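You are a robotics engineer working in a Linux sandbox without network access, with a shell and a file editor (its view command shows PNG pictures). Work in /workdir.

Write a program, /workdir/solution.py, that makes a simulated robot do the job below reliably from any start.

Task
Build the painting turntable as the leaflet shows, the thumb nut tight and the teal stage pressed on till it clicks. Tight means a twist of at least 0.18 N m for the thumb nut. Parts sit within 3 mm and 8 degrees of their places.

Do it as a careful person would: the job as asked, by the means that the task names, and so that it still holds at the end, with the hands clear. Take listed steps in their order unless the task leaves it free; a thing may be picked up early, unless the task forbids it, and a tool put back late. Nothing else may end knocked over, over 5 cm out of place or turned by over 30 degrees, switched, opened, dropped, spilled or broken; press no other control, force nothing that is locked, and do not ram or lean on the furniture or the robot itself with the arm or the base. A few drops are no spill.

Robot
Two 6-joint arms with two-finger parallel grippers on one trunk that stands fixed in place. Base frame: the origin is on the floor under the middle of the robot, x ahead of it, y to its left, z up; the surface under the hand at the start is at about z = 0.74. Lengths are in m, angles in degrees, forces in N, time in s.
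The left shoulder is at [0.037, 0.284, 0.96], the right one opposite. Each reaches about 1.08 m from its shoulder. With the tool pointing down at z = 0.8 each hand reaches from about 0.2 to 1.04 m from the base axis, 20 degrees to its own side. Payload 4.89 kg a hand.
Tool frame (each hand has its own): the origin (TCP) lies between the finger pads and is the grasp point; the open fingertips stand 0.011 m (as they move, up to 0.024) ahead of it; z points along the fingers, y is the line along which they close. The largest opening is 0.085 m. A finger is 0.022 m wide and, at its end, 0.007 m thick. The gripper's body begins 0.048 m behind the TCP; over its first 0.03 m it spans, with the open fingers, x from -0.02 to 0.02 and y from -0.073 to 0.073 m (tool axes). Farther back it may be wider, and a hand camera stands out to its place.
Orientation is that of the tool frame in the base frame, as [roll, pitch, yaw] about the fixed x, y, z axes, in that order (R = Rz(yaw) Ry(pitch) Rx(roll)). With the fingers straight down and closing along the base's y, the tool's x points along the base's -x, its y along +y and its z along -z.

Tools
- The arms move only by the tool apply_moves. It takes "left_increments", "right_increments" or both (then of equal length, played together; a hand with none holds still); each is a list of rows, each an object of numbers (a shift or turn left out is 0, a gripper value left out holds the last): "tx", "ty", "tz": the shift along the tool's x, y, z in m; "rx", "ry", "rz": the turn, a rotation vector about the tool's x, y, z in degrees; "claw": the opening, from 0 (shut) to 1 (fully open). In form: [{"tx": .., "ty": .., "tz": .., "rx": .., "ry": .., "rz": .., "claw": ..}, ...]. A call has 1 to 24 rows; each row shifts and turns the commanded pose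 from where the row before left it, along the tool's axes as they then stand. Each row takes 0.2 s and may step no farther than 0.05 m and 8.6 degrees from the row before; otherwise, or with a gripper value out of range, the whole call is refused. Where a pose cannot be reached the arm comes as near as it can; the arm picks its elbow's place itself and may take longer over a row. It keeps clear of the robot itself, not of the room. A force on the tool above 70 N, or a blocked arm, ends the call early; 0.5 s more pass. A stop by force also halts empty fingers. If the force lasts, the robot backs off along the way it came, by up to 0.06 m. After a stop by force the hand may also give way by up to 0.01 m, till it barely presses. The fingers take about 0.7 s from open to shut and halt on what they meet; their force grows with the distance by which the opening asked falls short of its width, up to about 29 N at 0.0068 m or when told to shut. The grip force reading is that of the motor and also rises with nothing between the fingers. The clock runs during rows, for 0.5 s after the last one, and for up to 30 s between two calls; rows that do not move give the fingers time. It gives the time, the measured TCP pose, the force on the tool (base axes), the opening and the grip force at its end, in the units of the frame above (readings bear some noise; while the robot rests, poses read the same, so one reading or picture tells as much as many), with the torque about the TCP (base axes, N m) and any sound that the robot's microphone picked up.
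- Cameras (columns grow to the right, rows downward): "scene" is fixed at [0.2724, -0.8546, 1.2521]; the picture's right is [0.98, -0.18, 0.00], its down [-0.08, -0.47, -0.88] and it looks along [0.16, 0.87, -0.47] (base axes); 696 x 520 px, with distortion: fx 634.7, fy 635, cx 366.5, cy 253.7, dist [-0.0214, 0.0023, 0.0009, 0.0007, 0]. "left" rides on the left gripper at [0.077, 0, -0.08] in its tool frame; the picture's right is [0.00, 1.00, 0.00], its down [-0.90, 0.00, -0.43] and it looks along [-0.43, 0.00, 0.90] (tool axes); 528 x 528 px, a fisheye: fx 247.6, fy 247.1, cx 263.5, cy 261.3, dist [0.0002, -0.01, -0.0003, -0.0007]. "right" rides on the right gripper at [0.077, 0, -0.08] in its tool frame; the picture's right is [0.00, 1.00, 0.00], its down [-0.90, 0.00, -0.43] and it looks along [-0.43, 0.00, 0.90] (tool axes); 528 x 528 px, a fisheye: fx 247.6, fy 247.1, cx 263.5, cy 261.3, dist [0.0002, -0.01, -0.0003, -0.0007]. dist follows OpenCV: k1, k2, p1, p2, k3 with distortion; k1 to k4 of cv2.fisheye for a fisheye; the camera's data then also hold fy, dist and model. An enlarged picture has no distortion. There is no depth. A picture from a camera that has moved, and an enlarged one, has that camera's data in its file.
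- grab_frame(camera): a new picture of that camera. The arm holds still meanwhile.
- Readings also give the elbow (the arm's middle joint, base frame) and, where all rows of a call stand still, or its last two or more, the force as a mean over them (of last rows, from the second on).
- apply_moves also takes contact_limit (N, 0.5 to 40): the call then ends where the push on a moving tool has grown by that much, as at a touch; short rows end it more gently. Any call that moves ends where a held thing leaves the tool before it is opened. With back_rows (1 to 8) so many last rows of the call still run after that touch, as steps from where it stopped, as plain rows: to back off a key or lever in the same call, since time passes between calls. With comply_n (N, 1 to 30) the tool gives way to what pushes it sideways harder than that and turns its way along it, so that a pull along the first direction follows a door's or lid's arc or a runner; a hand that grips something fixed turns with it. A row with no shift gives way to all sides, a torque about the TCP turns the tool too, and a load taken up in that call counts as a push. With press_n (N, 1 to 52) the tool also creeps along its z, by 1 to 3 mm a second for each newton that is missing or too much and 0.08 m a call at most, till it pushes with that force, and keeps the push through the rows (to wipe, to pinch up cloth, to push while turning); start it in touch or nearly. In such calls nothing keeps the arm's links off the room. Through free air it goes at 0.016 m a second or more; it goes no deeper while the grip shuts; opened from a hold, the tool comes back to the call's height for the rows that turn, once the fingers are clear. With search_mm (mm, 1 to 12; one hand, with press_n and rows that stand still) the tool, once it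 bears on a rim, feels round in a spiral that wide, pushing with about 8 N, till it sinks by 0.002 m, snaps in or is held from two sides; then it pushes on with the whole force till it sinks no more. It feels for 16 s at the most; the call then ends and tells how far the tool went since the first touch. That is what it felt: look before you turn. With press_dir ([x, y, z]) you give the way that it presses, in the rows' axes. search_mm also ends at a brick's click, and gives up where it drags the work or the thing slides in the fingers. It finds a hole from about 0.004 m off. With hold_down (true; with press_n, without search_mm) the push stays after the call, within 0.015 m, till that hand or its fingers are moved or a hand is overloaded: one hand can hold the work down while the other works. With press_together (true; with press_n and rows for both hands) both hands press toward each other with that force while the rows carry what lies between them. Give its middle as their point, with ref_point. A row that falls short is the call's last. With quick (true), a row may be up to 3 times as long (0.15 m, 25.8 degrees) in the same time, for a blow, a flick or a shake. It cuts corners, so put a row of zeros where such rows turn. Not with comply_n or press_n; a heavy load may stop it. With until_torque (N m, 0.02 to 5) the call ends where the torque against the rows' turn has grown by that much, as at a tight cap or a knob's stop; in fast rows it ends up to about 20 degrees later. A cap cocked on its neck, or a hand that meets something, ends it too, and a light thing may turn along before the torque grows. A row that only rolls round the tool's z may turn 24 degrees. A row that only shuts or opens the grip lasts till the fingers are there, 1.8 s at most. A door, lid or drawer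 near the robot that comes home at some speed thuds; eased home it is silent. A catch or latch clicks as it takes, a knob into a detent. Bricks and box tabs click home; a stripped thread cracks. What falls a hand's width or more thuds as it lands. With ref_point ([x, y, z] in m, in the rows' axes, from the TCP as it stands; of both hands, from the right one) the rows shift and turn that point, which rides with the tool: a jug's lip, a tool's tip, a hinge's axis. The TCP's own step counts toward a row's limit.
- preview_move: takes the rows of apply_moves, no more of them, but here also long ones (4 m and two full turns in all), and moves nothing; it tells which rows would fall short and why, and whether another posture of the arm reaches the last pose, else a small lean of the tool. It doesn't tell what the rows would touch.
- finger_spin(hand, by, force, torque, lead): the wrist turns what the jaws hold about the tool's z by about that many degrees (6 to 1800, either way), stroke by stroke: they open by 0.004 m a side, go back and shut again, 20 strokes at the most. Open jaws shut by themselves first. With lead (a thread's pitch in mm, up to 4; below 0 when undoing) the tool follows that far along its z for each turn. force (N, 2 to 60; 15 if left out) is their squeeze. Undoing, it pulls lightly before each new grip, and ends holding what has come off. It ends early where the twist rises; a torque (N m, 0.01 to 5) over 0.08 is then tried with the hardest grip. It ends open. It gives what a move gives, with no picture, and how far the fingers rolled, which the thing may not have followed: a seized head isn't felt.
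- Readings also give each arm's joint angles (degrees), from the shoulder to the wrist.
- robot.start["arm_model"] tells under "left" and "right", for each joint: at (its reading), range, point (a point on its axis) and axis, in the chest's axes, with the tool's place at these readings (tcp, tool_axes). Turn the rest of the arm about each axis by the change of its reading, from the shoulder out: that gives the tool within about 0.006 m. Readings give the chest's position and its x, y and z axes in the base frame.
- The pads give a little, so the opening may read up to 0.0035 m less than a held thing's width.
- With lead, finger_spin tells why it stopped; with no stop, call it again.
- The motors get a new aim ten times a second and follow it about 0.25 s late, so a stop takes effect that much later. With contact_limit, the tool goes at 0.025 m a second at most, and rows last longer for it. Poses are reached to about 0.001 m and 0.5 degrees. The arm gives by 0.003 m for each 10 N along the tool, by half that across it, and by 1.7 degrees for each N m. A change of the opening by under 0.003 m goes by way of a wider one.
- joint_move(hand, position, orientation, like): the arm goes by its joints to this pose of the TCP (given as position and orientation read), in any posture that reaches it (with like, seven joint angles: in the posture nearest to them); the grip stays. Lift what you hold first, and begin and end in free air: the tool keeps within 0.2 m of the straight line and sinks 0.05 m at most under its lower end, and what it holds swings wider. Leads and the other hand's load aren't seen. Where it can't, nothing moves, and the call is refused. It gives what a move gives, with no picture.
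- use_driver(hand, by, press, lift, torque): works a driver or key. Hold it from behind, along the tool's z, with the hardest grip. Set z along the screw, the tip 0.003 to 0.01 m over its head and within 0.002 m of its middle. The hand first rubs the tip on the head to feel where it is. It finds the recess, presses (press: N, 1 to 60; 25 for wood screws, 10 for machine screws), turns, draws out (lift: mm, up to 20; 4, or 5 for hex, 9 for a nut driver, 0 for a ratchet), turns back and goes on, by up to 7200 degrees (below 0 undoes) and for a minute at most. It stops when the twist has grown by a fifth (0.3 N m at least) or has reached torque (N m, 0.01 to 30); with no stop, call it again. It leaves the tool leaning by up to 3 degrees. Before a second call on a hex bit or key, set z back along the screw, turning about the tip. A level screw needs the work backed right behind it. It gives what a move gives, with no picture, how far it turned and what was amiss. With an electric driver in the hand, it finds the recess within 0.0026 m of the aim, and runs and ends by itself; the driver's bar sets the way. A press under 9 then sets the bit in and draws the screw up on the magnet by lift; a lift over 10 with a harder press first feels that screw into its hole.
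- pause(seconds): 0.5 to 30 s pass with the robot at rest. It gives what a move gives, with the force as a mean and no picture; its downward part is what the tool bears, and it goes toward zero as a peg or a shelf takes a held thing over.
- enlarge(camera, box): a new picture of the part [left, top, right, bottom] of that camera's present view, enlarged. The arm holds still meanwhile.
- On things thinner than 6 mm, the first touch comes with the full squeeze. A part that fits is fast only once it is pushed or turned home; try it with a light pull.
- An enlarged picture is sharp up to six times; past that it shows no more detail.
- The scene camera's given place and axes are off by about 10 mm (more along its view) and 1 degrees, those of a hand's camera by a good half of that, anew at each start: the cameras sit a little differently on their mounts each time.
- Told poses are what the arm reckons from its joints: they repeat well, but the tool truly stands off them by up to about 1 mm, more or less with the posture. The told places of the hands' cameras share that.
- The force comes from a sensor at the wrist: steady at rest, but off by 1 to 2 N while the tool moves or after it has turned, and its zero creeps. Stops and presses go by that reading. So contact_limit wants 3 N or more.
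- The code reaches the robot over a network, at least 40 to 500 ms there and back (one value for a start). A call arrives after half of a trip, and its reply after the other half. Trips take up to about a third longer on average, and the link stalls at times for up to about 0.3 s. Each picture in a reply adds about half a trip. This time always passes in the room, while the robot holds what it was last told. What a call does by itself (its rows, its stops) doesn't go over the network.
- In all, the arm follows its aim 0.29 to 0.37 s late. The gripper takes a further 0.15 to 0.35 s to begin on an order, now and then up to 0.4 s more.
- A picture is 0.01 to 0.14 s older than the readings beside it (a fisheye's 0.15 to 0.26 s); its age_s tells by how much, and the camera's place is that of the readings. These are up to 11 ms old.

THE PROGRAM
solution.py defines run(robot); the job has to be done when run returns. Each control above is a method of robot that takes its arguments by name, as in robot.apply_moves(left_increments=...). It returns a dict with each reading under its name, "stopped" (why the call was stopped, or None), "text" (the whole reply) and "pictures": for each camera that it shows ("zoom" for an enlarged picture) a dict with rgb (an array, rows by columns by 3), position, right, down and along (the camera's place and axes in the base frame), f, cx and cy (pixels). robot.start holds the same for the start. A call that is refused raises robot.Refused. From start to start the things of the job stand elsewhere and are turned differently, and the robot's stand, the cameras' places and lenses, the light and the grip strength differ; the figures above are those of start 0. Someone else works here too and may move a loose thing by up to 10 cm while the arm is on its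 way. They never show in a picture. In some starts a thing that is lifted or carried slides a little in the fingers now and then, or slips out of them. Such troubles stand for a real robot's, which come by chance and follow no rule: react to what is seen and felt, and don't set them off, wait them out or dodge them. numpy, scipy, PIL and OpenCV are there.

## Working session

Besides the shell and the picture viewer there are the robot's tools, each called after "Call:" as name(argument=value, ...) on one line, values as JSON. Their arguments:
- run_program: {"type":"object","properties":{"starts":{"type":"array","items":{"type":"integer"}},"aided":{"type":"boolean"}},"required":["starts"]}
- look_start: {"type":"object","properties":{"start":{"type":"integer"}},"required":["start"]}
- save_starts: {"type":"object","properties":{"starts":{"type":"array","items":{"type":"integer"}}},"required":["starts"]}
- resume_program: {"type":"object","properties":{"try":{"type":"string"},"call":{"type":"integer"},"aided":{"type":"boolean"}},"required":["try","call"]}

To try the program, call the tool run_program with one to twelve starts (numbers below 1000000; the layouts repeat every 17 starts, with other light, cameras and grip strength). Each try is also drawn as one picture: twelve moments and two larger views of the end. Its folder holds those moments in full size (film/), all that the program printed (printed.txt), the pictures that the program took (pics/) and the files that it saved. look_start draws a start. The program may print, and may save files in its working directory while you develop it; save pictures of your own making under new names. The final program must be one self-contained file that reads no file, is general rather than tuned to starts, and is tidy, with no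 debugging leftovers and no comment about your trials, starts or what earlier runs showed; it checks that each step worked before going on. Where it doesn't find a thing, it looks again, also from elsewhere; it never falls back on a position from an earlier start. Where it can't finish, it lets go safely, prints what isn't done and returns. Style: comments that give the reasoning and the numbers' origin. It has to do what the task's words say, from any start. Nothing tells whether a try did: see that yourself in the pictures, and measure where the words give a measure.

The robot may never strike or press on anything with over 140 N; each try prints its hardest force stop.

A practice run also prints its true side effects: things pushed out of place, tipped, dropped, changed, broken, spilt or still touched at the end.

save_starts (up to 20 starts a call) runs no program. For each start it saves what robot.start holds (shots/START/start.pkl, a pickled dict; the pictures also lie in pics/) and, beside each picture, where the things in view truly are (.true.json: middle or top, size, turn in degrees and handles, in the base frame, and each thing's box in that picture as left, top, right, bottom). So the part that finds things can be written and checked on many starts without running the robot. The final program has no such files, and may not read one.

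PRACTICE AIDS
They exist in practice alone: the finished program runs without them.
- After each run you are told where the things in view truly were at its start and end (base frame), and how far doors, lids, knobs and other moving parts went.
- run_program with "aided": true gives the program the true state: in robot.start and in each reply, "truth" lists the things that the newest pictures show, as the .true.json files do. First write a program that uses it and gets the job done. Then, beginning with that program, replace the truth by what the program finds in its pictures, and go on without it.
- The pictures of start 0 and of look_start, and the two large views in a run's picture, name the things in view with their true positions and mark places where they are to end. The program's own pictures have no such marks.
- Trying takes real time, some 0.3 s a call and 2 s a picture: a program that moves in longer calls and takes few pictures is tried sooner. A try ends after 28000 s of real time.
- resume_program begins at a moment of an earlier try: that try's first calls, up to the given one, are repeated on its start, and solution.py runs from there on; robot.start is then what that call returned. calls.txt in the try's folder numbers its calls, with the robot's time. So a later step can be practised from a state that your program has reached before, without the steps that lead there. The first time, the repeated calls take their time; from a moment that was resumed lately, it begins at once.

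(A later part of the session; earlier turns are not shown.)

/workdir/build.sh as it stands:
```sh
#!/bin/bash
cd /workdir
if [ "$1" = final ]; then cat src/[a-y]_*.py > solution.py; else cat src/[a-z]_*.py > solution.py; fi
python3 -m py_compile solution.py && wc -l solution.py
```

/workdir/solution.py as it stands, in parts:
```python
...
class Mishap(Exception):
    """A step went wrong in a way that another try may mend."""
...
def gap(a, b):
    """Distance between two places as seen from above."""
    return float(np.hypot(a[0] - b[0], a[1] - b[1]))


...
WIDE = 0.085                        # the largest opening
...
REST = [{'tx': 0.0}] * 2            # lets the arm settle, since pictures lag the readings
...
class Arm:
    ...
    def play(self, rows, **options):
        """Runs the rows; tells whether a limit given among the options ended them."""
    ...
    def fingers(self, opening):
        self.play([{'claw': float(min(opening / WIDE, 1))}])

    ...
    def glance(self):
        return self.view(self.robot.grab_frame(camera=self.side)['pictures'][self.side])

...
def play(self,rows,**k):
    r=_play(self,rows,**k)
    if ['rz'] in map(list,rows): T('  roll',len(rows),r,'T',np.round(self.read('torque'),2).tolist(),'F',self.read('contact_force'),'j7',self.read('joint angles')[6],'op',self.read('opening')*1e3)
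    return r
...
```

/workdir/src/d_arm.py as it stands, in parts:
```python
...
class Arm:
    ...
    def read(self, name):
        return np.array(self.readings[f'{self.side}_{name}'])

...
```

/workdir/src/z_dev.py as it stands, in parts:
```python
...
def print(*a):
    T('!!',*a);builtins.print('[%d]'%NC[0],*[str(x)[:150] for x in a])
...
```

Call:
run_program(starts=[22,32,23,43,44,29,31,34,35,36,37,45], aided=true)

```text
start 22: the program ran to its end; ended at 794 s after 458 calls; force stops 0; side effects: none; picture: runs/016_start22/film.png
truly, at the start (base frame, m): turntable base middle [0.506, -0.15, 0.774], turned 14.0 degrees; ball cage middle [0.427, 0.159, 0.752], turned 89.0 degrees; steel ball middle [0.53, 0.247, 0.753], turned -111.0 degrees; steel ball middle [0.375, 0.04, 0.753], turned 72.0 degrees; steel ball middle [0.301, -0.147, 0.749], turned 97.0 degrees; steel ball middle [0.64, 0.216, 0.749], turned -136.0 degrees; steel ball middle [0.464, -0.031, 0.749], turned -5.0 degrees; steel ball middle [0.357, -0.117, 0.749], turned -88.0 degrees; turntable platter middle [0.526, -0.454, 0.752], turned 113.0 degrees; spindle collar middle [0.382, -0.213, 0.744], turned 88.0 degrees; thumb nut middle [0.305, -0.359, 0.746], turned 97.0 degrees; painting stage middle [0.291, -0.447, 0.764], turned 97.0 degrees; bearing pan middle [0.454, 0.135, 0.745], turned -90.0 degrees; platter pan middle [0.469, -0.415, 0.745], turned -90.0 degrees; turntable leaflet middle [0.776, -0.192, 0.873], turned -102.0 degrees; red hose plug middle [0.722, 0.31, 0.785], turned -90.0 degrees
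truly, at the end (base frame, m): turntable base middle [0.505, -0.15, 0.774], turned 14.0 degrees; ball cage middle [0.506, -0.15, 0.762], turned 88.0 degrees; steel ball middle [0.505, -0.199, 0.763], turned 38.0 degrees; steel ball middle [0.55, -0.126, 0.763], turned 2.0 degrees; steel ball middle [0.462, -0.174, 0.763], turned 98.0 degrees; steel ball middle [0.548, -0.176, 0.763], turned -138.0 degrees; steel ball middle [0.507, -0.1, 0.763], turned 46.0 degrees; steel ball middle [0.464, -0.123, 0.763], turned -88.0 degrees; turntable platter middle [0.506, -0.15, 0.781], turned 22.0 degrees; spindle collar middle [0.505, -0.15, 0.795], turned 87.0 degrees; thumb nut middle [0.505, -0.15, 0.806], turned -108.0 degrees; painting stage middle [0.506, -0.15, 0.802], turned 98.0 degrees; platter pan middle [0.469, -0.415, 0.745], turned -90.0 degrees; yellow air hose middle [0.614, 0.575, 0.754]; red air hose middle [0.591, 0.4, 0.751]; blue air hose middle [0.626, 0.405, 0.755]
[457] The turntable is built.
real 1480 sim 794 pics 110

start 32: the program ran to its end; ended at 726 s after 442 calls; force stops 0; side effects: none; picture: runs/016_start32/film.png
truly, at the start (base frame, m): turntable base middle [0.396, 0.032, 0.774], turned 47.0 degrees; ball cage middle [0.315, 0.35, 0.752], turned -72.0 degrees; steel ball middle [0.554, 0.138, 0.749], turned 123.0 degrees; steel ball middle [0.424, 0.242, 0.753], turned -98.0 degrees; steel ball middle [0.536, -0.006, 0.749], turned -107.0 degrees; steel ball middle [0.461, 0.204, 0.753], turned -103.0 degrees; steel ball middle [0.425, 0.367, 0.753], turned -126.0 degrees; steel ball middle [0.261, 0.134, 0.749], turned 127.0 degrees; turntable platter middle [0.477, -0.288, 0.752], turned -17.0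 degrees; spindle collar middle [0.403, -0.424, 0.744], turned 5.0 degrees; thumb nut middle [0.258, -0.082, 0.746], turned -97.0 degrees; painting stage middle [0.303, -0.253, 0.768], turned -33.0 degrees; turntable leaflet middle [0.718, -0.072, 0.873], turned -82.0 degrees; platter pan middle [0.419, -0.265, 0.745], turned -90.0 degrees; red hose plug middle [0.672, 0.46, 0.785], turned -90.0 degrees; bearing pan middle [0.389, 0.31, 0.745], turned -89.0 degrees
truly, at the end (base frame, m): turntable base middle [0.396, 0.032, 0.774], turned 47.0 degrees; ball cage middle [0.397, 0.032, 0.762], turned -74.0 degrees; steel ball middle [0.446, 0.019, 0.763], turned 123.0 degrees; steel ball middle [0.383, 0.08, 0.763], turned -163.0 degrees; steel ball middle [0.412, -0.017, 0.763], turned -151.0 degrees; steel ball middle [0.432, 0.068, 0.763], turned 2.0 degrees; steel ball middle [0.348, 0.043, 0.763], turned -146.0 degrees; steel ball middle [0.363, -0.004, 0.763], turned 144.0 degrees; turntable platter middle [0.397, 0.032, 0.781], turned -107.0 degrees; spindle collar middle [0.397, 0.032, 0.795], turned -70.0 degrees; thumb nut middle [0.396, 0.032, 0.806], turned 151.0 degrees; painting stage middle [0.397, 0.031, 0.803], turned -33.0 degrees; red air hose middle [0.541, 0.55, 0.751]; blue air hose middle [0.576, 0.555, 0.755]; blue hose plug middle [0.672, 0.515, 0.785], turned -90.0 degrees; blue hose plug middle [0.672, 0.595, 0.785], turned -90.0 degrees
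[441] The turntable is built.
real 1398 sim 726 pics 105

start 23: the program ran to its end; ended at 699 s after 421 calls; force stops 0; side effects: none; picture: runs/016_start23/film.png
truly, at the start (base frame, m): turntable base middle [0.595, -0.108, 0.774], turned 167.0 degrees; ball cage middle [0.494, 0.175, 0.752], turned -78.0 degrees; steel ball middle [0.464, 0.025, 0.749], turned -142.0 degrees; steel ball middle [0.694, 0.343, 0.749], turned -107.0 degrees; steel ball middle [0.664, 0.091, 0.753], turned -79.0 degrees; steel ball middle [0.43, -0.057, 0.749], turned -169.0 degrees; steel ball middle [0.6, 0.023, 0.749], turned -117.0 degrees; steel ball middle [0.563, 0.205, 0.753], turned -150.0 degrees; turntable platter middle [0.588, -0.401, 0.752], turned -180.0 degrees; spindle collar middle [0.445, -0.112, 0.744], turned 5.0 degrees; thumb nut middle [0.39, -0.271, 0.746], turned -71.0 degrees; painting stage middle [0.396, -0.442, 0.764], turned 50.0 degrees; bearing pan middle [0.554, 0.185, 0.745], turned -90.0 degrees; platter pan middle [0.569, -0.365, 0.745], turned -90.0 degrees; red hose plug middle [0.822, 0.36, 0.785], turned -90.0 degrees; red air hose middle [0.691, 0.45, 0.751]
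truly, at the end (base frame, m): turntable base middle [0.595, -0.109, 0.774], turned 167.0 degrees; ball cage middle [0.594, -0.109, 0.762], turned -77.0 degrees; steel ball middle [0.642, -0.124, 0.763], turned 166.0 degrees; steel ball middle [0.584, -0.06, 0.763], turned -69.0 degrees; steel ball middle [0.547, -0.094, 0.763], turned -30.0 degrees; steel ball middle [0.632, -0.076, 0.763], turned -159.0 degrees; steel ball middle [0.558, -0.143, 0.763], turned -105.0 degrees; steel ball middle [0.605, -0.158, 0.763], turned 160.0 degrees; turntable platter middle [0.595, -0.109, 0.781], turned 94.0 degrees; spindle collar middle [0.595, -0.109, 0.795], turned 5.0 degrees; thumb nut middle [0.595, -0.109, 0.806], turned 153.0 degrees; painting stage middle [0.595, -0.109, 0.802], turned 49.0 degrees; platter pan middle [0.569, -0.365, 0.745], turned -90.0 degrees; red air hose middle [0.691, 0.45, 0.751]; yellow air hose middle [0.714, 0.625, 0.754]; blue air hose middle [0.726, 0.455, 0.755]
[420] The turntable is built.
real 1332 sim 699 pics 107

start 43: the program ran to its end; ended at 840 s after 473 calls; force stops 0; side effects: none; picture: runs/016_start43/film.png
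truly, at the start (base frame, m): turntable base middle [0.516, -0.124, 0.774], turned 103.0 degrees; ball cage middle [0.419, 0.175, 0.752], turned 3.0 degrees; steel ball middle [0.51, 0.282, 0.753], turned -43.0 degrees; steel ball middle [0.586, 0.018, 0.749], turned 110.0 degrees; steel ball middle [0.324, 0.089, 0.753], turned -30.0 degrees; steel ball middle [0.648, 0.157, 0.749], turned 121.0 degrees; steel ball middle [0.647, 0.248, 0.749], turned 89.0 degrees; steel ball middle [0.405, 0.3, 0.753], turned 105.0 degrees; turntable platter middle [0.541, -0.408, 0.752], turned 105.0 degrees; spindle collar middle [0.334, -0.104, 0.744], turned 92.0 degrees; thumb nut middle [0.299, -0.436, 0.746], turned 66.0 degrees; painting stage middle [0.366, -0.469, 0.768], turned -79.0 degrees; red hose plug middle [0.722, 0.36, 0.785], turned -90.0 degrees; blue hose plug middle [0.722, 0.415, 0.785], turned -90.0 degrees; blue hose plug middle [0.722, 0.495, 0.785], turned -90.0 degrees; blue air hose middle [0.626, 0.455, 0.755]
truly, at the end (base frame, m): turntable base middle [0.515, -0.124, 0.774], turned 103.0 degrees; ball cage middle [0.514, -0.124, 0.762], turned 3.0 degrees; steel ball middle [0.487, -0.083, 0.763], turned -119.0 degrees; steel ball middle [0.541, -0.166, 0.763], turned 84.0 degrees; steel ball middle [0.564, -0.122, 0.763], turned -40.0 degrees; steel ball middle [0.465, -0.127, 0.763], turned 155.0 degrees; steel ball middle [0.492, -0.169, 0.763], turned 122.0 degrees; steel ball middle [0.536, -0.08, 0.763], turned -131.0 degrees; turntable platter middle [0.515, -0.125, 0.781], turned 14.0 degrees; spindle collar middle [0.515, -0.124, 0.795], turned 91.0 degrees; thumb nut middle [0.515, -0.124, 0.806], turned -114.0 degrees; painting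 stage middle [0.515, -0.125, 0.802], turned -79.0 degrees; red air hose middle [0.591, 0.45, 0.751]; yellow air hose middle [0.614, 0.625, 0.754]; platter pan middle [0.475, -0.369, 0.745], turned -90.0 degrees; blue air hose middle [0.626, 0.455, 0.755]
[472] The turntable is built.
real 1592 sim 840 pics 111

start 44: the program ran to its end; ended at 825 s after 449 calls; force stops 0; side effects: none; picture: runs/016_start44/film.png
truly, at the start (base frame, m): turntable base middle [0.484, 0.01, 0.774], turned -90.0 degrees; ball cage middle [0.379, 0.248, 0.752], turned 17.0 degrees; steel ball middle [0.607, 0.078, 0.749], turned 17.0 degrees; steel ball middle [0.376, 0.022, 0.749], turned -31.0 degrees; steel ball middle [0.554, 0.231, 0.753], turned -152.0 degrees; steel ball middle [0.36, 0.103, 0.749], turned -98.0 degrees; steel ball middle [0.508, 0.126, 0.749], turned 89.0 degrees; steel ball middle [0.604, -0.038, 0.749], turned 47.0 degrees; turntable platter middle [0.524, -0.255, 0.752], turned -90.0 degrees; spindle collar middle [0.605, -0.112, 0.744], turned -62.0 degrees; thumb nut middle [0.479, -0.365, 0.75], turned 162.0 degrees; painting stage middle [0.286, -0.126, 0.764], turned 21.0 degrees; turntable leaflet middle [0.764, -0.06, 0.873], turned -95.0 degrees; platter pan middle [0.469, -0.265, 0.745], turned -90.0 degrees; red hose plug middle [0.721, 0.46, 0.785], turned -90.0 degrees; blue hose plug middle [0.721, 0.515, 0.785], turned -90.0 degrees
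truly, at the end (base frame, m): turntable base middle [0.483, 0.009, 0.774], turned -91.0 degrees; ball cage middle [0.483, 0.009, 0.762], turned 17.0 degrees; steel ball middle [0.434, -0.006, 0.763], turned 17.0 degrees; steel ball middle [0.53, 0.024, 0.763], turned -31.0 degrees; steel ball middle [0.519, -0.025, 0.763], turned -106.0 degrees; steel ball middle [0.494, 0.057, 0.763], turned -60.0 degrees; steel ball middle [0.446, 0.044, 0.763], turned 76.0 degrees; steel ball middle [0.471, -0.04, 0.763], turned 92.0 degrees; turntable platter middle [0.483, 0.01, 0.781], turned 179.0 degrees; spindle collar middle [0.483, 0.01, 0.795], turned 19.0 degrees; thumb nut middle [0.483, 0.009, 0.806], turned -40.0 degrees; painting stage middle [0.484, 0.01, 0.803], turned 21.0 degrees; red air hose middle [0.591, 0.55, 0.751]; blue air hose middle [0.625, 0.555, 0.755]; bearing pan middle [0.445, 0.311, 0.745], turned -87.0 degrees; yellow air hose middle [0.613, 0.725, 0.754]
[406] stage: it is no longer where it was seen
[448] The turntable is built.
real 1441 sim 825 pics 112

start 29: the program ran to its end; ended at 704 s after 431 calls; force stops 0; side effects: none; picture: runs/016_start29/film.png
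truly, at the start (base frame, m): turntable base middle [0.602, -0.086, 0.774], turned -84.0 degrees; ball cage middle [0.483, 0.189, 0.752], turned 26.0 degrees; steel ball middle [0.639, 0.151, 0.753], turned -113.0 degrees; steel ball middle [0.743, 0.198, 0.749], turned 91.0 degrees; steel ball middle [0.561, -0.207, 0.749], turned 12.0 degrees; steel ball middle [0.641, 0.085, 0.753], turned 47.0 degrees; steel ball middle [0.437, 0.102, 0.753], turned -121.0 degrees; steel ball middle [0.469, 0.013, 0.749], turned -119.0 degrees; turntable platter middle [0.629, -0.363, 0.752], turned -89.0 degrees; spindle collar middle [0.68, -0.204, 0.744], turned -163.0 degrees; thumb nut middle [0.394, -0.427, 0.746], turned 16.0 degrees; painting stage middle [0.506, -0.322, 0.768], turned 2.0 degrees; platter pan middle [0.574, -0.374, 0.745], turned -89.0 degrees; bearing pan middle [0.554, 0.185, 0.745], turned -90.0 degrees; red hose plug middle [0.822, 0.36, 0.785], turned -90.0 degrees; red air hose middle [0.691, 0.45, 0.751]
truly, at the end (base frame, m): turntable base middle [0.602, -0.086, 0.774], turned -84.0 degrees; ball cage middle [0.602, -0.086, 0.762], turned 25.0 degrees; steel ball middle [0.556, -0.107, 0.763], turned -33.0 degrees; steel ball middle [0.598, -0.136, 0.763], turned 146.0 degrees; steel ball middle [0.642, -0.114, 0.763], turned 8.0 degrees; steel ball middle [0.56, -0.057, 0.763], turned 122.0 degrees; steel ball middle [0.606, -0.036, 0.763], turned -76.0 degrees; steel ball middle [0.647, -0.064, 0.763], turned -119.0 degrees; turntable platter middle [0.602, -0.086, 0.781], turned -179.0 degrees; spindle collar middle [0.602, -0.086, 0.795], turned -113.0 degrees; thumb nut middle [0.602, -0.086, 0.806], turned -107.0 degrees; painting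 stage middle [0.602, -0.086, 0.803], turned 2.0 degrees; platter pan middle [0.574, -0.374, 0.745], turned -89.0 degrees; red air hose middle [0.691, 0.45, 0.751]; yellow air hose middle [0.714, 0.625, 0.754]; blue air hose middle [0.726, 0.455, 0.755]
[430] The turntable is built.
real 1281 sim 704 pics 106

start 31: the program ran to its end; ended at 689 s after 434 calls; force stops 0; side effects: none; picture: runs/016_start31/film.png
truly, at the start (base frame, m): turntable base middle [0.571, -0.062, 0.774], turned -4.0 degrees; ball cage middle [0.444, 0.225, 0.752], turned -78.0 degrees; steel ball middle [0.637, 0.05, 0.749], turned -82.0 degrees; steel ball middle [0.661, 0.207, 0.749], turned 16.0 degrees; steel ball middle [0.413, 0.065, 0.749], turned 164.0 degrees; steel ball middle [0.353, 0.005, 0.749], turned -12.0 degrees; steel ball middle [0.484, 0.333, 0.753], turned -147.0 degrees; steel ball middle [0.402, -0.077, 0.749], turned 120.0 degrees; turntable platter middle [0.574, -0.305, 0.752], turned -90.0 degrees; spindle collar middle [0.395, -0.508, 0.744], turned 174.0 degrees; thumb nut middle [0.418, -0.274, 0.75], turned -147.0 degrees; painting stage middle [0.339, -0.366, 0.764], turned 162.0 degrees; platter pan middle [0.519, -0.315, 0.745], turned -90.0 degrees; bearing pan middle [0.504, 0.235, 0.745], turned -90.0 degrees; red hose plug middle [0.771, 0.41, 0.785], turned -90.0 degrees; blue hose plug middle [0.771, 0.465, 0.785], turned -90.0 degrees
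truly, at the end (base frame, m): turntable base middle [0.571, -0.062, 0.774], turned -4.0 degrees; ball cage middle [0.571, -0.063, 0.762], turned -78.0 degrees; steel ball middle [0.523, -0.047, 0.763], turned -82.0 degrees; steel ball middle [0.533, -0.096, 0.763], turned 27.0 degrees; steel ball middle [0.618, -0.079, 0.763], turned 153.0 degrees; steel ball middle [0.609, -0.03, 0.763], turned -1.0 degrees; steel ball middle [0.581, -0.112, 0.763], turned -116.0 degrees; steel ball middle [0.56, -0.014, 0.763], turned 71.0 degrees; turntable platter middle [0.57, -0.062, 0.781], turned 180.0 degrees; spindle collar middle [0.57, -0.062, 0.795], turned 112.0 degrees; thumb nut middle [0.571, -0.062, 0.806], turned 83.0 degrees; painting stage middle [0.57, -0.062, 0.802], turned 156.0 degrees; red air hose middle [0.641, 0.5, 0.751]; blue air hose middle [0.675, 0.505, 0.755]; platter pan middle [0.519, -0.315, 0.745], turned -90.0 degrees; yellow air hose middle [0.663, 0.675, 0.754]
[433] The turntable is built.
real 1260 sim 689 pics 105

start 34: the program ran to its end; ended at 739 s after 442 calls; force stops 0; side effects: none; picture: runs/016_start34/film.png
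truly, at the start (base frame, m): turntable base middle [0.451, -0.026, 0.774], turned 93.0 degrees; ball cage middle [0.374, 0.253, 0.752], turned -158.0 degrees; steel ball middle [0.568, 0.057, 0.749], turned -69.0 degrees; steel ball middle [0.496, 0.098, 0.749], turned -23.0 degrees; steel ball middle [0.684, 0.285, 0.749], turned -135.0 degrees; steel ball middle [0.614, 0.336, 0.749], turned -114.0 degrees; steel ball middle [0.443, 0.096, 0.749], turned 110.0 degrees; steel ball middle [0.571, -0.115, 0.749], turned 145.0 degrees; turntable platter middle [0.524, -0.305, 0.752], turned -90.0 degrees; spindle collar middle [0.369, -0.133, 0.744], turned -17.0 degrees; thumb nut middle [0.312, -0.115, 0.746], turned -107.0 degrees; painting stage middle [0.29, -0.381, 0.764], turned 73.0 degrees; platter pan middle [0.469, -0.315, 0.745], turned -90.0 degrees; bearing pan middle [0.437, 0.241, 0.745], turned -91.0 degrees; turntable leaflet middle [0.774, -0.072, 0.873], turned -87.0 degrees; red hose plug middle [0.722, 0.41, 0.785], turned -90.0 degrees
truly, at the end (base frame, m): turntable base middle [0.45, -0.026, 0.774], turned 93.0 degrees; ball cage middle [0.451, -0.026, 0.762], turned -159.0 degrees; steel ball middle [0.411, 0.006, 0.763], turned -81.0 degrees; steel ball middle [0.497, -0.008, 0.763], turned 68.0 degrees; steel ball middle [0.443, -0.076, 0.763], turned -83.0 degrees; steel ball middle [0.489, -0.057, 0.763], turned -122.0 degrees; steel ball middle [0.458, 0.023, 0.763], turned -108.0 degrees; steel ball middle [0.404, -0.044, 0.763], turned 145.0 degrees; turntable platter middle [0.451, -0.026, 0.781], turned 180.0 degrees; spindle collar middle [0.451, -0.026, 0.795], turned -22.0 degrees; thumb nut middle [0.45, -0.026, 0.806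], turned 135.0 degrees; painting stage middle [0.451, -0.026, 0.803], turned 73.0 degrees; red air hose middle [0.591, 0.5, 0.751]; blue air hose middle [0.626, 0.505, 0.755]; yellow air hose middle [0.614, 0.675, 0.754]; platter pan middle [0.469, -0.315, 0.745], turned -90.0 degrees
[45] cage: it is no longer where it was seen
[441] The turntable is built.
real 1312 sim 739 pics 110

start 35: the program ran to its end; ended at 824 s after 496 calls; force stops 0; side effects: none; picture: runs/016_start35/film.png
truly, at the start (base frame, m): turntable base middle [0.538, -0.037, 0.774], turned 180.0 degrees; ball cage middle [0.453, 0.274, 0.752], turned -146.0 degrees; steel ball middle [0.592, 0.328, 0.753], turned -45.0 degrees; steel ball middle [0.343, 0.065, 0.749], turned -42.0 degrees; steel ball middle [0.344, -0.018, 0.749], turned -18.0 degrees; steel ball middle [0.442, 0.076, 0.749], turned -97.0 degrees; steel ball middle [0.592, 0.308, 0.753], turned 91.0 degrees; steel ball middle [0.355, -0.071, 0.749], turned -158.0 degrees; turntable platter middle [0.574, -0.305, 0.752], turned -90.0 degrees; spindle collar middle [0.342, -0.143, 0.744], turned 45.0 degrees; thumb nut middle [0.561, -0.509, 0.746], turned -113.0 degrees; painting stage middle [0.413, -0.312, 0.768], turned 87.0 degrees; platter pan middle [0.519, -0.315, 0.745], turned -90.0 degrees; bearing pan middle [0.515, 0.236, 0.745], turned -90.0 degrees; turntable leaflet middle [0.815, -0.047, 0.873], turned -99.0 degrees; red hose plug middle [0.771, 0.41, 0.785], turned -90.0 degrees
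truly, at the end (base frame, m): turntable base middle [0.537, -0.037, 0.774], turned 180.0 degrees; ball cage middle [0.537, -0.037, 0.762], turned -146.0 degrees; steel ball middle [0.541, -0.087, 0.763], turned -164.0 degrees; steel ball middle [0.579, -0.009, 0.763], turned -36.0 degrees; steel ball middle [0.533, 0.013, 0.763], turned -72.0 degrees; steel ball middle [0.582, -0.059, 0.763], turned -136.0 degrees; steel ball middle [0.496, -0.065, 0.763], turned 124.0 degrees; steel ball middle [0.492, -0.016, 0.763], turned -168.0 degrees; turntable platter middle [0.538, -0.037, 0.781], turned -173.0 degrees; spindle collar middle [0.537, -0.037, 0.795], turned 44.0 degrees; thumb nut middle [0.537, -0.037, 0.806], turned 98.0 degrees; painting stage middle [0.538, -0.037, 0.803], turned 86.0 degrees; red air hose middle [0.641, 0.5, 0.751]; blue air hose middle [0.675, 0.505, 0.755]; platter pan middle [0.519, -0.315, 0.745], turned -90.0 degrees; yellow air hose middle [0.663, 0.675, 0.754]
[217] platter: stopped in row 8 (right hand): the held thing left the tool; the commanded pose is now the measured one
[284] thumb nut: it is no longer where it was seen
[495] The turntable is built.
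real 1521 sim 824 pics 118

start 36: the program ran to its end; ended at 766 s after 468 calls; force stops 0; side effects: none; picture: runs/016_start36/film.png
truly, at the start (base frame, m): turntable base middle [0.463, -0.07, 0.774], turned -90.0 degrees; ball cage middle [0.355, 0.268, 0.752], turned 72.0 degrees; steel ball middle [0.631, 0.326, 0.749], turned -47.0 degrees; steel ball middle [0.244, 0.04, 0.749], turned 106.0 degrees; steel ball middle [0.456, 0.373, 0.749], turned -110.0 degrees; steel ball middle [0.284, 0.028, 0.749], turned -156.0 degrees; steel ball middle [0.536, 0.077, 0.749], turned -110.0 degrees; steel ball middle [0.41, 0.079, 0.749], turned -77.0 degrees; turntable platter middle [0.474, -0.305, 0.752], turned -90.0 degrees; spindle collar middle [0.332, -0.155, 0.744], turned 160.0 degrees; thumb nut middle [0.27, -0.043, 0.746], turned -38.0 degrees; painting stage middle [0.303, -0.49, 0.764], turned 37.0 degrees; red hose plug middle [0.672, 0.41, 0.785], turned -90.0 degrees; blue hose plug middle [0.672, 0.465, 0.785], turned -90.0 degrees; platter pan middle [0.419, -0.315, 0.745], turned -90.0 degrees; turntable leaflet middle [0.701, -0.111, 0.873], turned -88.0 degrees
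truly, at the end (base frame, m): turntable base middle [0.462, -0.07, 0.774], turned -90.0 degrees; ball cage middle [0.463, -0.071, 0.762], turned 72.0 degrees; steel ball middle [0.446, -0.119, 0.763], turned -5.0 degrees; steel ball middle [0.429, -0.033, 0.763], turned 88.0 degrees; steel ball middle [0.497, -0.108, 0.763], turned -44.0 degrees; steel ball middle [0.479, -0.024, 0.763], turned -115.0 degrees; steel ball middle [0.413, -0.081, 0.763], turned -71.0 degrees; steel ball middle [0.511, -0.06, 0.763], turned -138.0 degrees; turntable platter middle [0.463, -0.07, 0.781], turned 179.0 degrees; spindle collar middle [0.462, -0.071, 0.795], turned 90.0 degrees; thumb nut middle [0.462, -0.07, 0.806], turned -164.0 degrees; painting stage middle [0.463, -0.07, 0.802], turned 37.0 degrees; red air hose middle [0.541, 0.5, 0.751]; blue air hose middle [0.576, 0.505, 0.755]; yellow air hose middle [0.564, 0.675, 0.754]; blue hose plug middle [0.672, 0.545, 0.785], turned -90.0 degrees
[467] The turntable is built.
real 1450 sim 766 pics 106

start 37: the program ran to its end; ended at 754 s after 439 calls; force stops 0; side effects: none; picture: runs/016_start37/film.png
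truly, at the start (base frame, m): turntable base middle [0.588, 0.004, 0.774], turned -96.0 degrees; ball cage middle [0.539, 0.306, 0.752], turned -1.0 degrees; steel ball middle [0.762, 0.4, 0.749], turned -103.0 degrees; steel ball middle [0.669, 0.201, 0.753], turned -101.0 degrees; steel ball middle [0.723, 0.268, 0.749], turned -59.0 degrees; steel ball middle [0.455, 0.173, 0.753], turned 72.0 degrees; steel ball middle [0.696, -0.004, 0.749], turned -88.0 degrees; steel ball middle [0.6, 0.424, 0.749], turned 143.0 degrees; turntable platter middle [0.617, -0.317, 0.752], turned 175.0 degrees; spindle collar middle [0.626, -0.185, 0.748], turned 81.0 degrees; thumb nut middle [0.422, 0.101, 0.746], turned -173.0 degrees; painting stage middle [0.398, -0.161, 0.764], turned -91.0 degrees; bearing pan middle [0.554, 0.285, 0.745], turned -90.0 degrees; platter pan middle [0.576, -0.285, 0.745], turned -90.0 degrees; turntable leaflet middle [0.852, -0.027, 0.873], turned -95.0 degrees; red hose plug middle [0.822, 0.46, 0.785], turned -90.0 degrees
truly, at the end (base frame, m): turntable base middle [0.588, 0.004, 0.774], turned -97.0 degrees; ball cage middle [0.587, 0.004, 0.762], turned -1.0 degrees; steel ball middle [0.537, 0.004, 0.763], turned -73.0 degrees; steel ball middle [0.562, 0.048, 0.763], turned -120.0 degrees; steel ball middle [0.613, 0.048, 0.763], turned -39.0 degrees; steel ball middle [0.637, 0.004, 0.763], turned 161.0 degrees; steel ball middle [0.562, -0.039, 0.763], turned -19.0 degrees; steel ball middle [0.613, -0.04, 0.763], turned -158.0 degrees; turntable platter middle [0.588, 0.004, 0.781], turned 85.0 degrees; spindle collar middle [0.587, 0.004, 0.795], turned -1.0 degrees; thumb nut middle [0.588, 0.004, 0.806], turned 64.0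 degrees; painting stage middle [0.588, 0.004, 0.802], turned -91.0 degrees; red air hose middle [0.691, 0.55, 0.751]; blue air hose middle [0.726, 0.555, 0.755]; bearing pan middle [0.554, 0.285, 0.745], turned -90.0 degrees; platter pan middle [0.576, -0.285, 0.745], turned -90.0 degrees
[438] The turntable is built.
real 1333 sim 754 pics 107

start 45: the program ran to its end; ended at 736 s after 423 calls; force stops 0; side effects: none; picture: runs/016_start45/film.png
truly, at the start (base frame, m): turntable base middle [0.737, -0.113, 0.774], turned 169.0 degrees; ball cage middle [0.626, 0.228, 0.752], turned -131.0 degrees; steel ball middle [0.665, 0.116, 0.753], turned -15.0 degrees; steel ball middle [0.764, 0.089, 0.753], turned 32.0 degrees; steel ball middle [0.756, 0.276, 0.753], turned 47.0 degrees; steel ball middle [0.932, 0.242, 0.749], turned 8.0 degrees; steel ball middle [0.735, 0.206, 0.753], turned -5.0 degrees; steel ball middle [0.648, 0.047, 0.749], turned 158.0 degrees; turntable platter middle [0.755, -0.322, 0.752], turned -166.0 degrees; spindle collar middle [0.536, -0.24, 0.744], turned 173.0 degrees; thumb nut middle [0.585, -0.072, 0.746], turned -83.0 degrees; painting stage middle [0.57, -0.169, 0.764], turned 76.0 degrees; bearing pan middle [0.704, 0.185, 0.745], turned -90.0 degrees; platter pan middle [0.719, -0.365, 0.745], turned -90.0 degrees
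truly, at the end (base frame, m): turntable base middle [0.736, -0.114, 0.774], turned 169.0 degrees; ball cage middle [0.736, -0.113, 0.762], turned -134.0 degrees; steel ball middle [0.771, -0.076, 0.763], turned -18.0 degrees; steel ball middle [0.723, -0.065, 0.763], turned -82.0 degrees; steel ball middle [0.701, -0.15, 0.763], turned 110.0 degrees; steel ball middle [0.751, -0.161, 0.763], turned -36.0 degrees; steel ball middle [0.688, -0.101, 0.763], turned 6.0 degrees; steel ball middle [0.785, -0.125, 0.763], turned -112.0 degrees; turntable platter middle [0.737, -0.114, 0.781], turned 104.0 degrees; spindle collar middle [0.736, -0.113, 0.795], turned 165.0 degrees; thumb nut middle [0.736, -0.114, 0.806], turned 141.0 degrees; painting stage middle [0.737, -0.113, 0.803], turned 76.0 degrees
[422] The turntable is built.
real 1336 sim 736 pics 107
```

```bash
cd /workdir; cat > dev/sumr.py <<'EOF'
import sys,re,glob
for r in sorted(x for p in sys.argv[1:] for x in glob.glob('/workdir/runs/%s*/trace.txt'%p)):
    L=open(r).read().split('\n');out=[];part=None;G=[]
    for i,l in enumerate(L):
        m=re.search(r'fit watch_load (\w+).*?sup (\S+).* d (\[.*?\])',l)
        if m:
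            part=m[1]
            if 'watch_load' in L[i-1]: out.append('{%s s%s d%s}'%(part[:4],m[2],re.sub(' +',' ',m[3])))
        m=re.search(r'lower True short (\S+)',l)
        if m and float(m[1])>3.5: out.append('<touch %s %s@%s>'%(m[1],part if 'load' in l else 'empty',l[1:4]))
        m=re.search(r'fingers 0.0 -> 2[78].* G (\S+)',l)
        if m: G.append(float(m[1]))
        m=re.search(r'roll (\d+) (\w+) T \[(.*?)\]',l)
        if m:
            t=float(m[3].split(',')[2]);n=int(m[1])
            if n==3: out.append('%.0f'%(t*100))
            elif n in(8,16) and float(l.split('op')[1])<30: out.append('%s%s'%('L' if n==16 else 's','!' if m[2]=='True' else ''))
        m=re.search(r'heard (.*)',l)
        if m and m[1]!='None': out.append('<%s@%s>'%(m[1],l[1:4]))
    print(r.split('/')[3].replace('_start','/'),'G',G[-1] if G else 0,' '.join(out).replace('L ','L').replace('s s','ss').replace('s s','ss'))
EOF
python3 dev/sumr.py 016
```

```text
016/22 G 28.3 LLLLLs Lsssss! 14 8 8 5 2 10 12 17 19 21 28 26 32 <snap@452>
016/23 G 40.3 {ball s1.00 d[0.3 0.1 2.1]} {ball s0.97 d[ 0.3 -0.1 1.5]} {plat s0.93 d[ 0.1 -0.1 -1.8]} LLLLLsssssss! 25 32 36 <snap@415>
016/29 G 41.9 {cage s0.93 d[-0.9 -0.5 0.7]} LLLLLsssssss! 14 17 17 20 16 10 7 16 21 23 26 24 33 <snap@417>
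016/31 G 32.6 LLLLLLsssss! 11 12 16 14 18 21 28 26 29 34 <snap@428>
016/32 G 36.2 <touch 5.7 cage@62 > {ball s1.00 d[ 1.1 0.3 -0.8]} LLLLLLsssss! 17 14 19 15 15 12 12 9 2 7 14 25 29 30 {stag s0.78 d[ 0.7 0.1 -0.7]} <snap@428>
016/34 G 31.5 LLLLLLsssss! 21 26 33 <snap@428>
016/35 G 27.9 {ball s0.97 d[ 1.4 0.6 -1.7]} {ball s0.94 d[ 0.4 0.8 -0.8]} {ball s0.89 d[ 0.8 0.2 -0.2]} {ball s0.97 d[ 0.5 0.7 -0.4]} {ball s1.00 d[ 1. -0.2 2.1]} {plat s0.99 d[-0.3 0.1 -4. ]} LLLLLLssssss! 17 21 25 24 27 21 18 20 17 17 15 10 5 6 3 2 s! 7 13 22 28 34 <snap@482>
016/36 G 21.5 LLLLLs Lsss! 11 15 15 14 13 9 9 3 7 14 18 21 23 28 28 22 s! 20 24 23 21 18 16 17 14 13 10 8 6 13 22 28 30 <snap@462>
016/37 G 35.1 LLLLLLssssss! 18 16 20 24 28 32 <snap@433>
016/43 G 22.2 LLLLLLssssss! 7 9 14 10 10 8 9 8 7 4 8 11 22 22 24 26 s! 23 26 24 <snap@467>
016/44 G 34.9 LLLLLsssssss! 29 32 <snap@435>
016/45 G 28.7 {ball s0.94 d[0.2 0.4 1.8]} LLLLLLsssss! 13 13 15 20 23 24 30 <snap@409>
```

View /workdir/runs/016_start35/film.png

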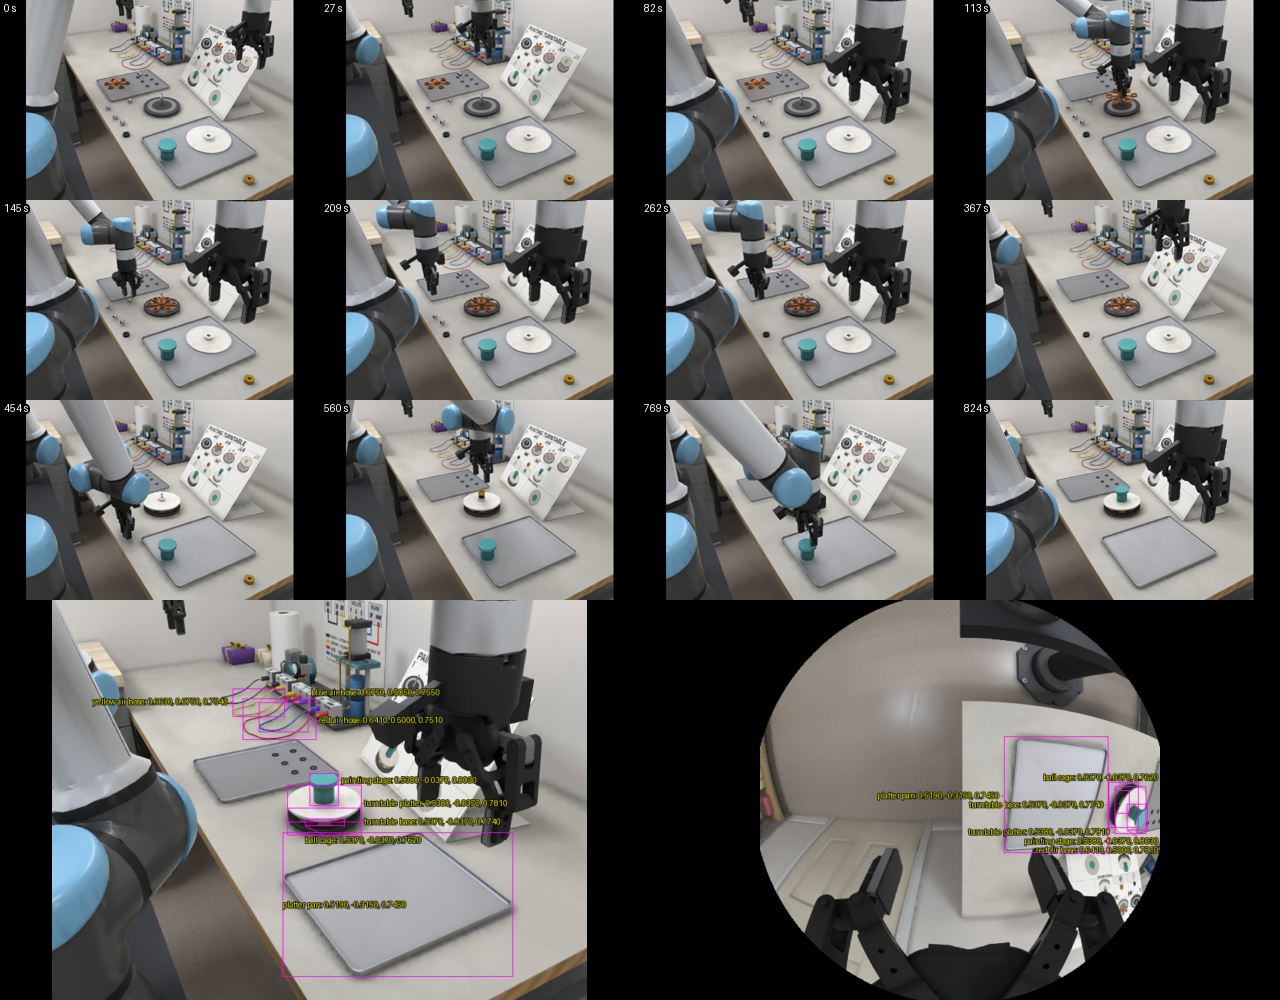

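```bash
cd /workdir; for f in $(grep -l "left the tool" runs/01[3-6]*/trace.txt); do echo $f; grep -B3 -A9 -m1 "stop.*left the tool" $f | cut -c1-170; done
```

```text
runs/014_start19/trace.txt
[46 91] align [ 0.4 -0.   0.2]
[47 94] lower False short -0.8 F [-0.3 -0.2  0.7] 
[48 96] fingers 0.0 -> 29.3 F [0.3 0.9 0.2] T 0.00 z 774.4
[50 98]   stop stopped in row 20 (left hand): the held thing left the tool; the commanded pose is now the measured one heard None
[50 103] !! cage: stopped in row 20 (left hand): the held thing left the tool; the commanded pose is now the measured one
[52 106] fingers 10.0 -> 9.9 F [ 0.8  0.4 -0.9] T -0.01 z 874.8
[55 110]   fit watch_base base  sup 0.85 [462.4 -70.3 740.2]  d [-0.   0.1  0.2] err [-0.6 -0.3  0.2] tilt 0
[55 110]   fit watch_cage cage  sup 0.08 [465.5 -70.  752.8] [ 0.   0.  12.4] d [ 3.1  0.4 -1.2] err [ 10.5 -33.   -0.7] tilt 0
[55 110] on_spindle cage None
[57 112]   fit pick_out cage sc 0.75 sup 0.72 [454.5 -37.1 755.2] [ 0.   0.  12.5] d [-0.2 -0.6  1.2] err [-0.5 -0.1  1.7] tilt 0
[59 115]   fit pick_out cage sc 0.66 sup 0.77 [455.  -36.9 754.1] [ 0.   0.  12.6] d [-0.3 -0.4  0.1] err [-0.   0.1  0.6] tilt 0
[59 115] grips left cage [(-50, 0, 0), (-60, 0, 0), (-70, 0, 0)]
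[62 122]   fit measure_closely cage  sup 0.82 [455.1 -37.1 754. ] [ 0.   0.  12.6] d [ 0.2 -0.3  0. ] err [ 0.1 -0.1  0.5] tilt 0
runs/015_start17/trace.txt
[239 464] align [-0.2 -0.  -0.2]
[240 467] lower False short -0.3 F [0.6 0.3 0.3] 
[241 470] fingers 0.0 -> 32.0 F [ 0.8  0.2 -0.3] T -0.01 z 773.6
[242 470]   stop stopped in row 8 (right hand): the held thing left the tool; the commanded pose is now the measured one heard None
[242 472] !! platter: stopped in row 8 (right hand): the held thing left the tool; the commanded pose is now the measured one
[244 475] fingers 10.0 -> 10.1 F [0.3 0.6 0. ] T -0.01 z 863.0
[247 479]   fit on_spindle platter  sup 1.00 [450.4 -26.  748. ] [0.1 0.3 0. ] d [ -0.1  -0.5 -25. ] err [-73.6 278.    4.5] tilt 0
[247 479] on_spindle platter None
[249 483]   fit pick_out platter sc 1.00 sup 1.00 [ 523.5 -303.9  743.9]  d [-0.6  0.1  1.9] err [-0.5  0.1  0.4] tilt 0
[249 483]   fit pick_out platter sc 0.40 sup 0.15 [ 593.8 -120.   758.3]  d [-1.4 -4.8 16.3] err [ 69.8 184.   14.8] tilt 0
[249 483]   fit pick_out platter sc 0.36 sup 0.09 [ 409.  -359.1  757.7]  d [ 2.7  1.  15.7] err [-115.   -55.1   14.2] tilt 0
[251 485]   fit pick_out platter sc 0.95 sup 1.00 [ 523.8 -304.1  744.1]  d [0.6 0.8 2.1] err [-0.2 -0.1  0.6] tilt 0
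[251 485] grips right platter [(0, 0, 0), (-10, 0, 0), (10, 0, 0)]
runs/015_start19/trace.txt
[339 636] align [ 0.  -0.6  0.3]
[340 640] lower False short -0.9 F [-0.8  0.1 -0.6] 
[341 642] fingers 0.0 -> 27.5 F [-0.7  0.2 -0.4] T -0.01 z 765.7
[342 642]   stop stopped in row 8 (right hand): the held thing left the tool; the commanded pose is now the measured one heard None
[342 644] !! thumb nut: stopped in row 8 (right hand): the held thing left the tool; the commanded pose is now the measured one
[344 648] fingers 10.0 -> 9.9 F [-0.7  0.4 -0.7] T -0.01 z 875.1
[347 651]   fit watch_base platter  sup 1.00 [461.9 -70.1 773. ]  d [-0.2 -0.3  0. ] err [-0.1 -0.1  0.5] tilt 0
[348 651]   fit on_spindle thumb nut  sup 0.06 [465.1 -71.8 805.2]  d [ 3.2 -1.7  1.7] err [197.1 -40.8  65.2] tilt 0
[348 651] on_spindle thumb nut None
[350 654]   fit pick_out thumb nut sc 1.00 sup 0.81 [267.1 -31.3 735.2]  d [-0.6 -0.3 -6.8] err [-0.9 -0.3 -4.8] tilt 0
[352 656]   fit pick_out thumb nut sc 1.00 sup 0.79 [267.1 -30.4 736.5]  d [-0.6  0.5 -5.5] err [-0.9  0.6 -3.5] tilt 0
[354 659]   fit pick_out thumb nut sc 1.00 sup 0.95 [267.7 -30.7 739.6]  d [ 1.5  0.2 -2.4] err [-0.3  0.3 -0.4] tilt 0
[354 659] grips right thumb nut [(0, 0, 0), (-10, 0, 0), (-20, 0, 0)]
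runs/015_start30/trace.txt
[263 475] align [0.5 0.1 0.1]
[264 478] lower False short 0.1 F [ 0.3 -0.3 -0.2] 
[265 480] fingers 0.0 -> 27.6 F [ 0.8 -0.1  0. ] T 0.00 z 770.9
[266 480]   stop stopped in row 8 (right hand): the held thing left the tool; the commanded pose is now the measured one heard None
[266 482] !! thumb nut: stopped in row 8 (right hand): the held thing left the tool; the commanded pose is now the measured one
[268 485] fingers 10.0 -> 9.9 F [-0.1 -0.1  0. ] T -0.01 z 866.7
[271 490]   fit watch_base platter  sup 1.00 [ 436.2 -208.2  773. ]  d [ 0.2 -0.3 -0. ] err [0.2 0.8 0.5] tilt 0
[272 490]   fit on_spindle thumb nut  sup 0.09 [ 431.4 -208.2  801.6]  d [-4.8 -0.  -1.9] err [  1.4 160.8  57.6] tilt 0
[272 490] on_spindle thumb nut None
[274 492]   fit pick_out thumb nut sc 1.00 sup 0.69 [ 432.6 -368.7  736.9]  d [ 1.4 -0.9 -5.1] err [ 2.6  0.3 -7.1] tilt 0
[276 495]   fit pick_out thumb nut sc 0.99 sup 0.96 [ 430.9 -367.8  742.3]  d [-0.5  1.1  0.3] err [ 0.9  1.2 -1.7] tilt 0
[276 495] grips right thumb nut [(70, 0, 0), (-80, 0, 0), (80, 0, 0)]
[279 503]   fit measure_closely thumb nut  sup 0.97 [ 429.9 -368.2  743.6]  d [-1.1 -0.4  1.6] err [-0.1  0.8 -0.4] tilt 0
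runs/016_start35/trace.txt
[214 378] align [-0.4 -0.3 -0. ]
[215 381] lower False short -0.0 F [-0.2 -0.6  0.3] 
[216 383] fingers 0.0 -> 31.8 F [-0.6 -0.5  0.8] T 0.04 z 774.0 G 28.0
[217 383]   stop stopped in row 8 (right hand): the held thing left the tool; the commanded pose is now the measured one heard None
[217 385] !! platter: stopped in row 8 (right hand): the held thing left the tool; the commanded pose is now the measured one
[219 388] fingers 10.0 -> 10.1 F [-0.1 -0.3 -0.5] T -0.02 z 874.4 G 0.0
[221 391]   fit on_spindle platter  sup 0.63 [537.7 -36.9 748.7] [ 0.7 -2.   0. ] d [ -0.6  -1.3 -24.3] err [-36.3 271.1   5.2] tilt 0
[221 391] on_spindle platter None
[223 394]   fit pick_out platter sc 1.00 sup 1.00 [ 573.3 -307.8  743.6]  d [-0.6  0.2  1.6] err [-0.7  0.2  0.1] tilt 0
[225 396]   fit pick_out platter sc 1.00 sup 1.00 [ 573.4 -307.8  744. ]  d [-0.7 -1.4  2. ] err [-0.6  0.2  0.5] tilt 0
[225 396] grips right platter [(0, 0, 0), (-10, 0, 0), (10, 0, 0)]
[228 402]   fit measure_closely platter  sup 1.00 [ 573.6 -308.   743.9]  d [-0.7 -0.3  1.9] err [-0.4 -0.   0.4] tilt 0
[229 403] align [0.4 0.3 0.1]
```

```bash
cd /workdir; cat > dev/zz_drop.py <<'EOF'


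# ---------------- development only: the wrapper itself lets go of parts, to test the recovery
import random, os
RND=random.Random(os.urandom(8))
TODO={'cage':RND.random()<.6,'ball':2,'platter':RND.random()<.7,'collar':1,'thumb nut':1,'stage':2}
_move=Arm.move
def move(self,*st,opening=None,wary=False):
    fr=sys._getframe(1);names=[]
    while fr: names.append(fr.f_code.co_name);fr=fr.f_back
    L=self.load
    if L and TODO[L.part.name] and not wary and 'let_go' not in names and (RND.random()<.3 if 'pick_up' in names else 'watch_base' in names):
        TODO[L.part.name]-=1
        rows=self.rows(st,.02);k=RND.randrange(len(rows))
        rows=rows[:k+4];rows[k]['claw']=(L.part.width+.004)/WIDE;self.load=None
        self.play(rows+REST);self.fingers(0);self.load=L
        v=self.glance();n={'thumb nut':'nut'}.get(L.part.name,L.part.name)
        t=[t for t in TR[0] or [] if t['name'].split()[-1]==n]
        t=min(t,key=lambda t:gap(t['centre'],self.position)) if t else None
        raise Mishap('DROP %s'%('r %.0f z %.0f tilt %s'%(gap(t['centre'],JOB[0].axis)*1e3,t['centre'][2]*1e3,t['tilt']) if t else '?'))
    _move(self,*st,opening=opening,wary=wary)
Arm.move=move
EOF
./build.sh; cat dev/zz_drop.py >> solution.py
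```

```text
1320 solution.py
```

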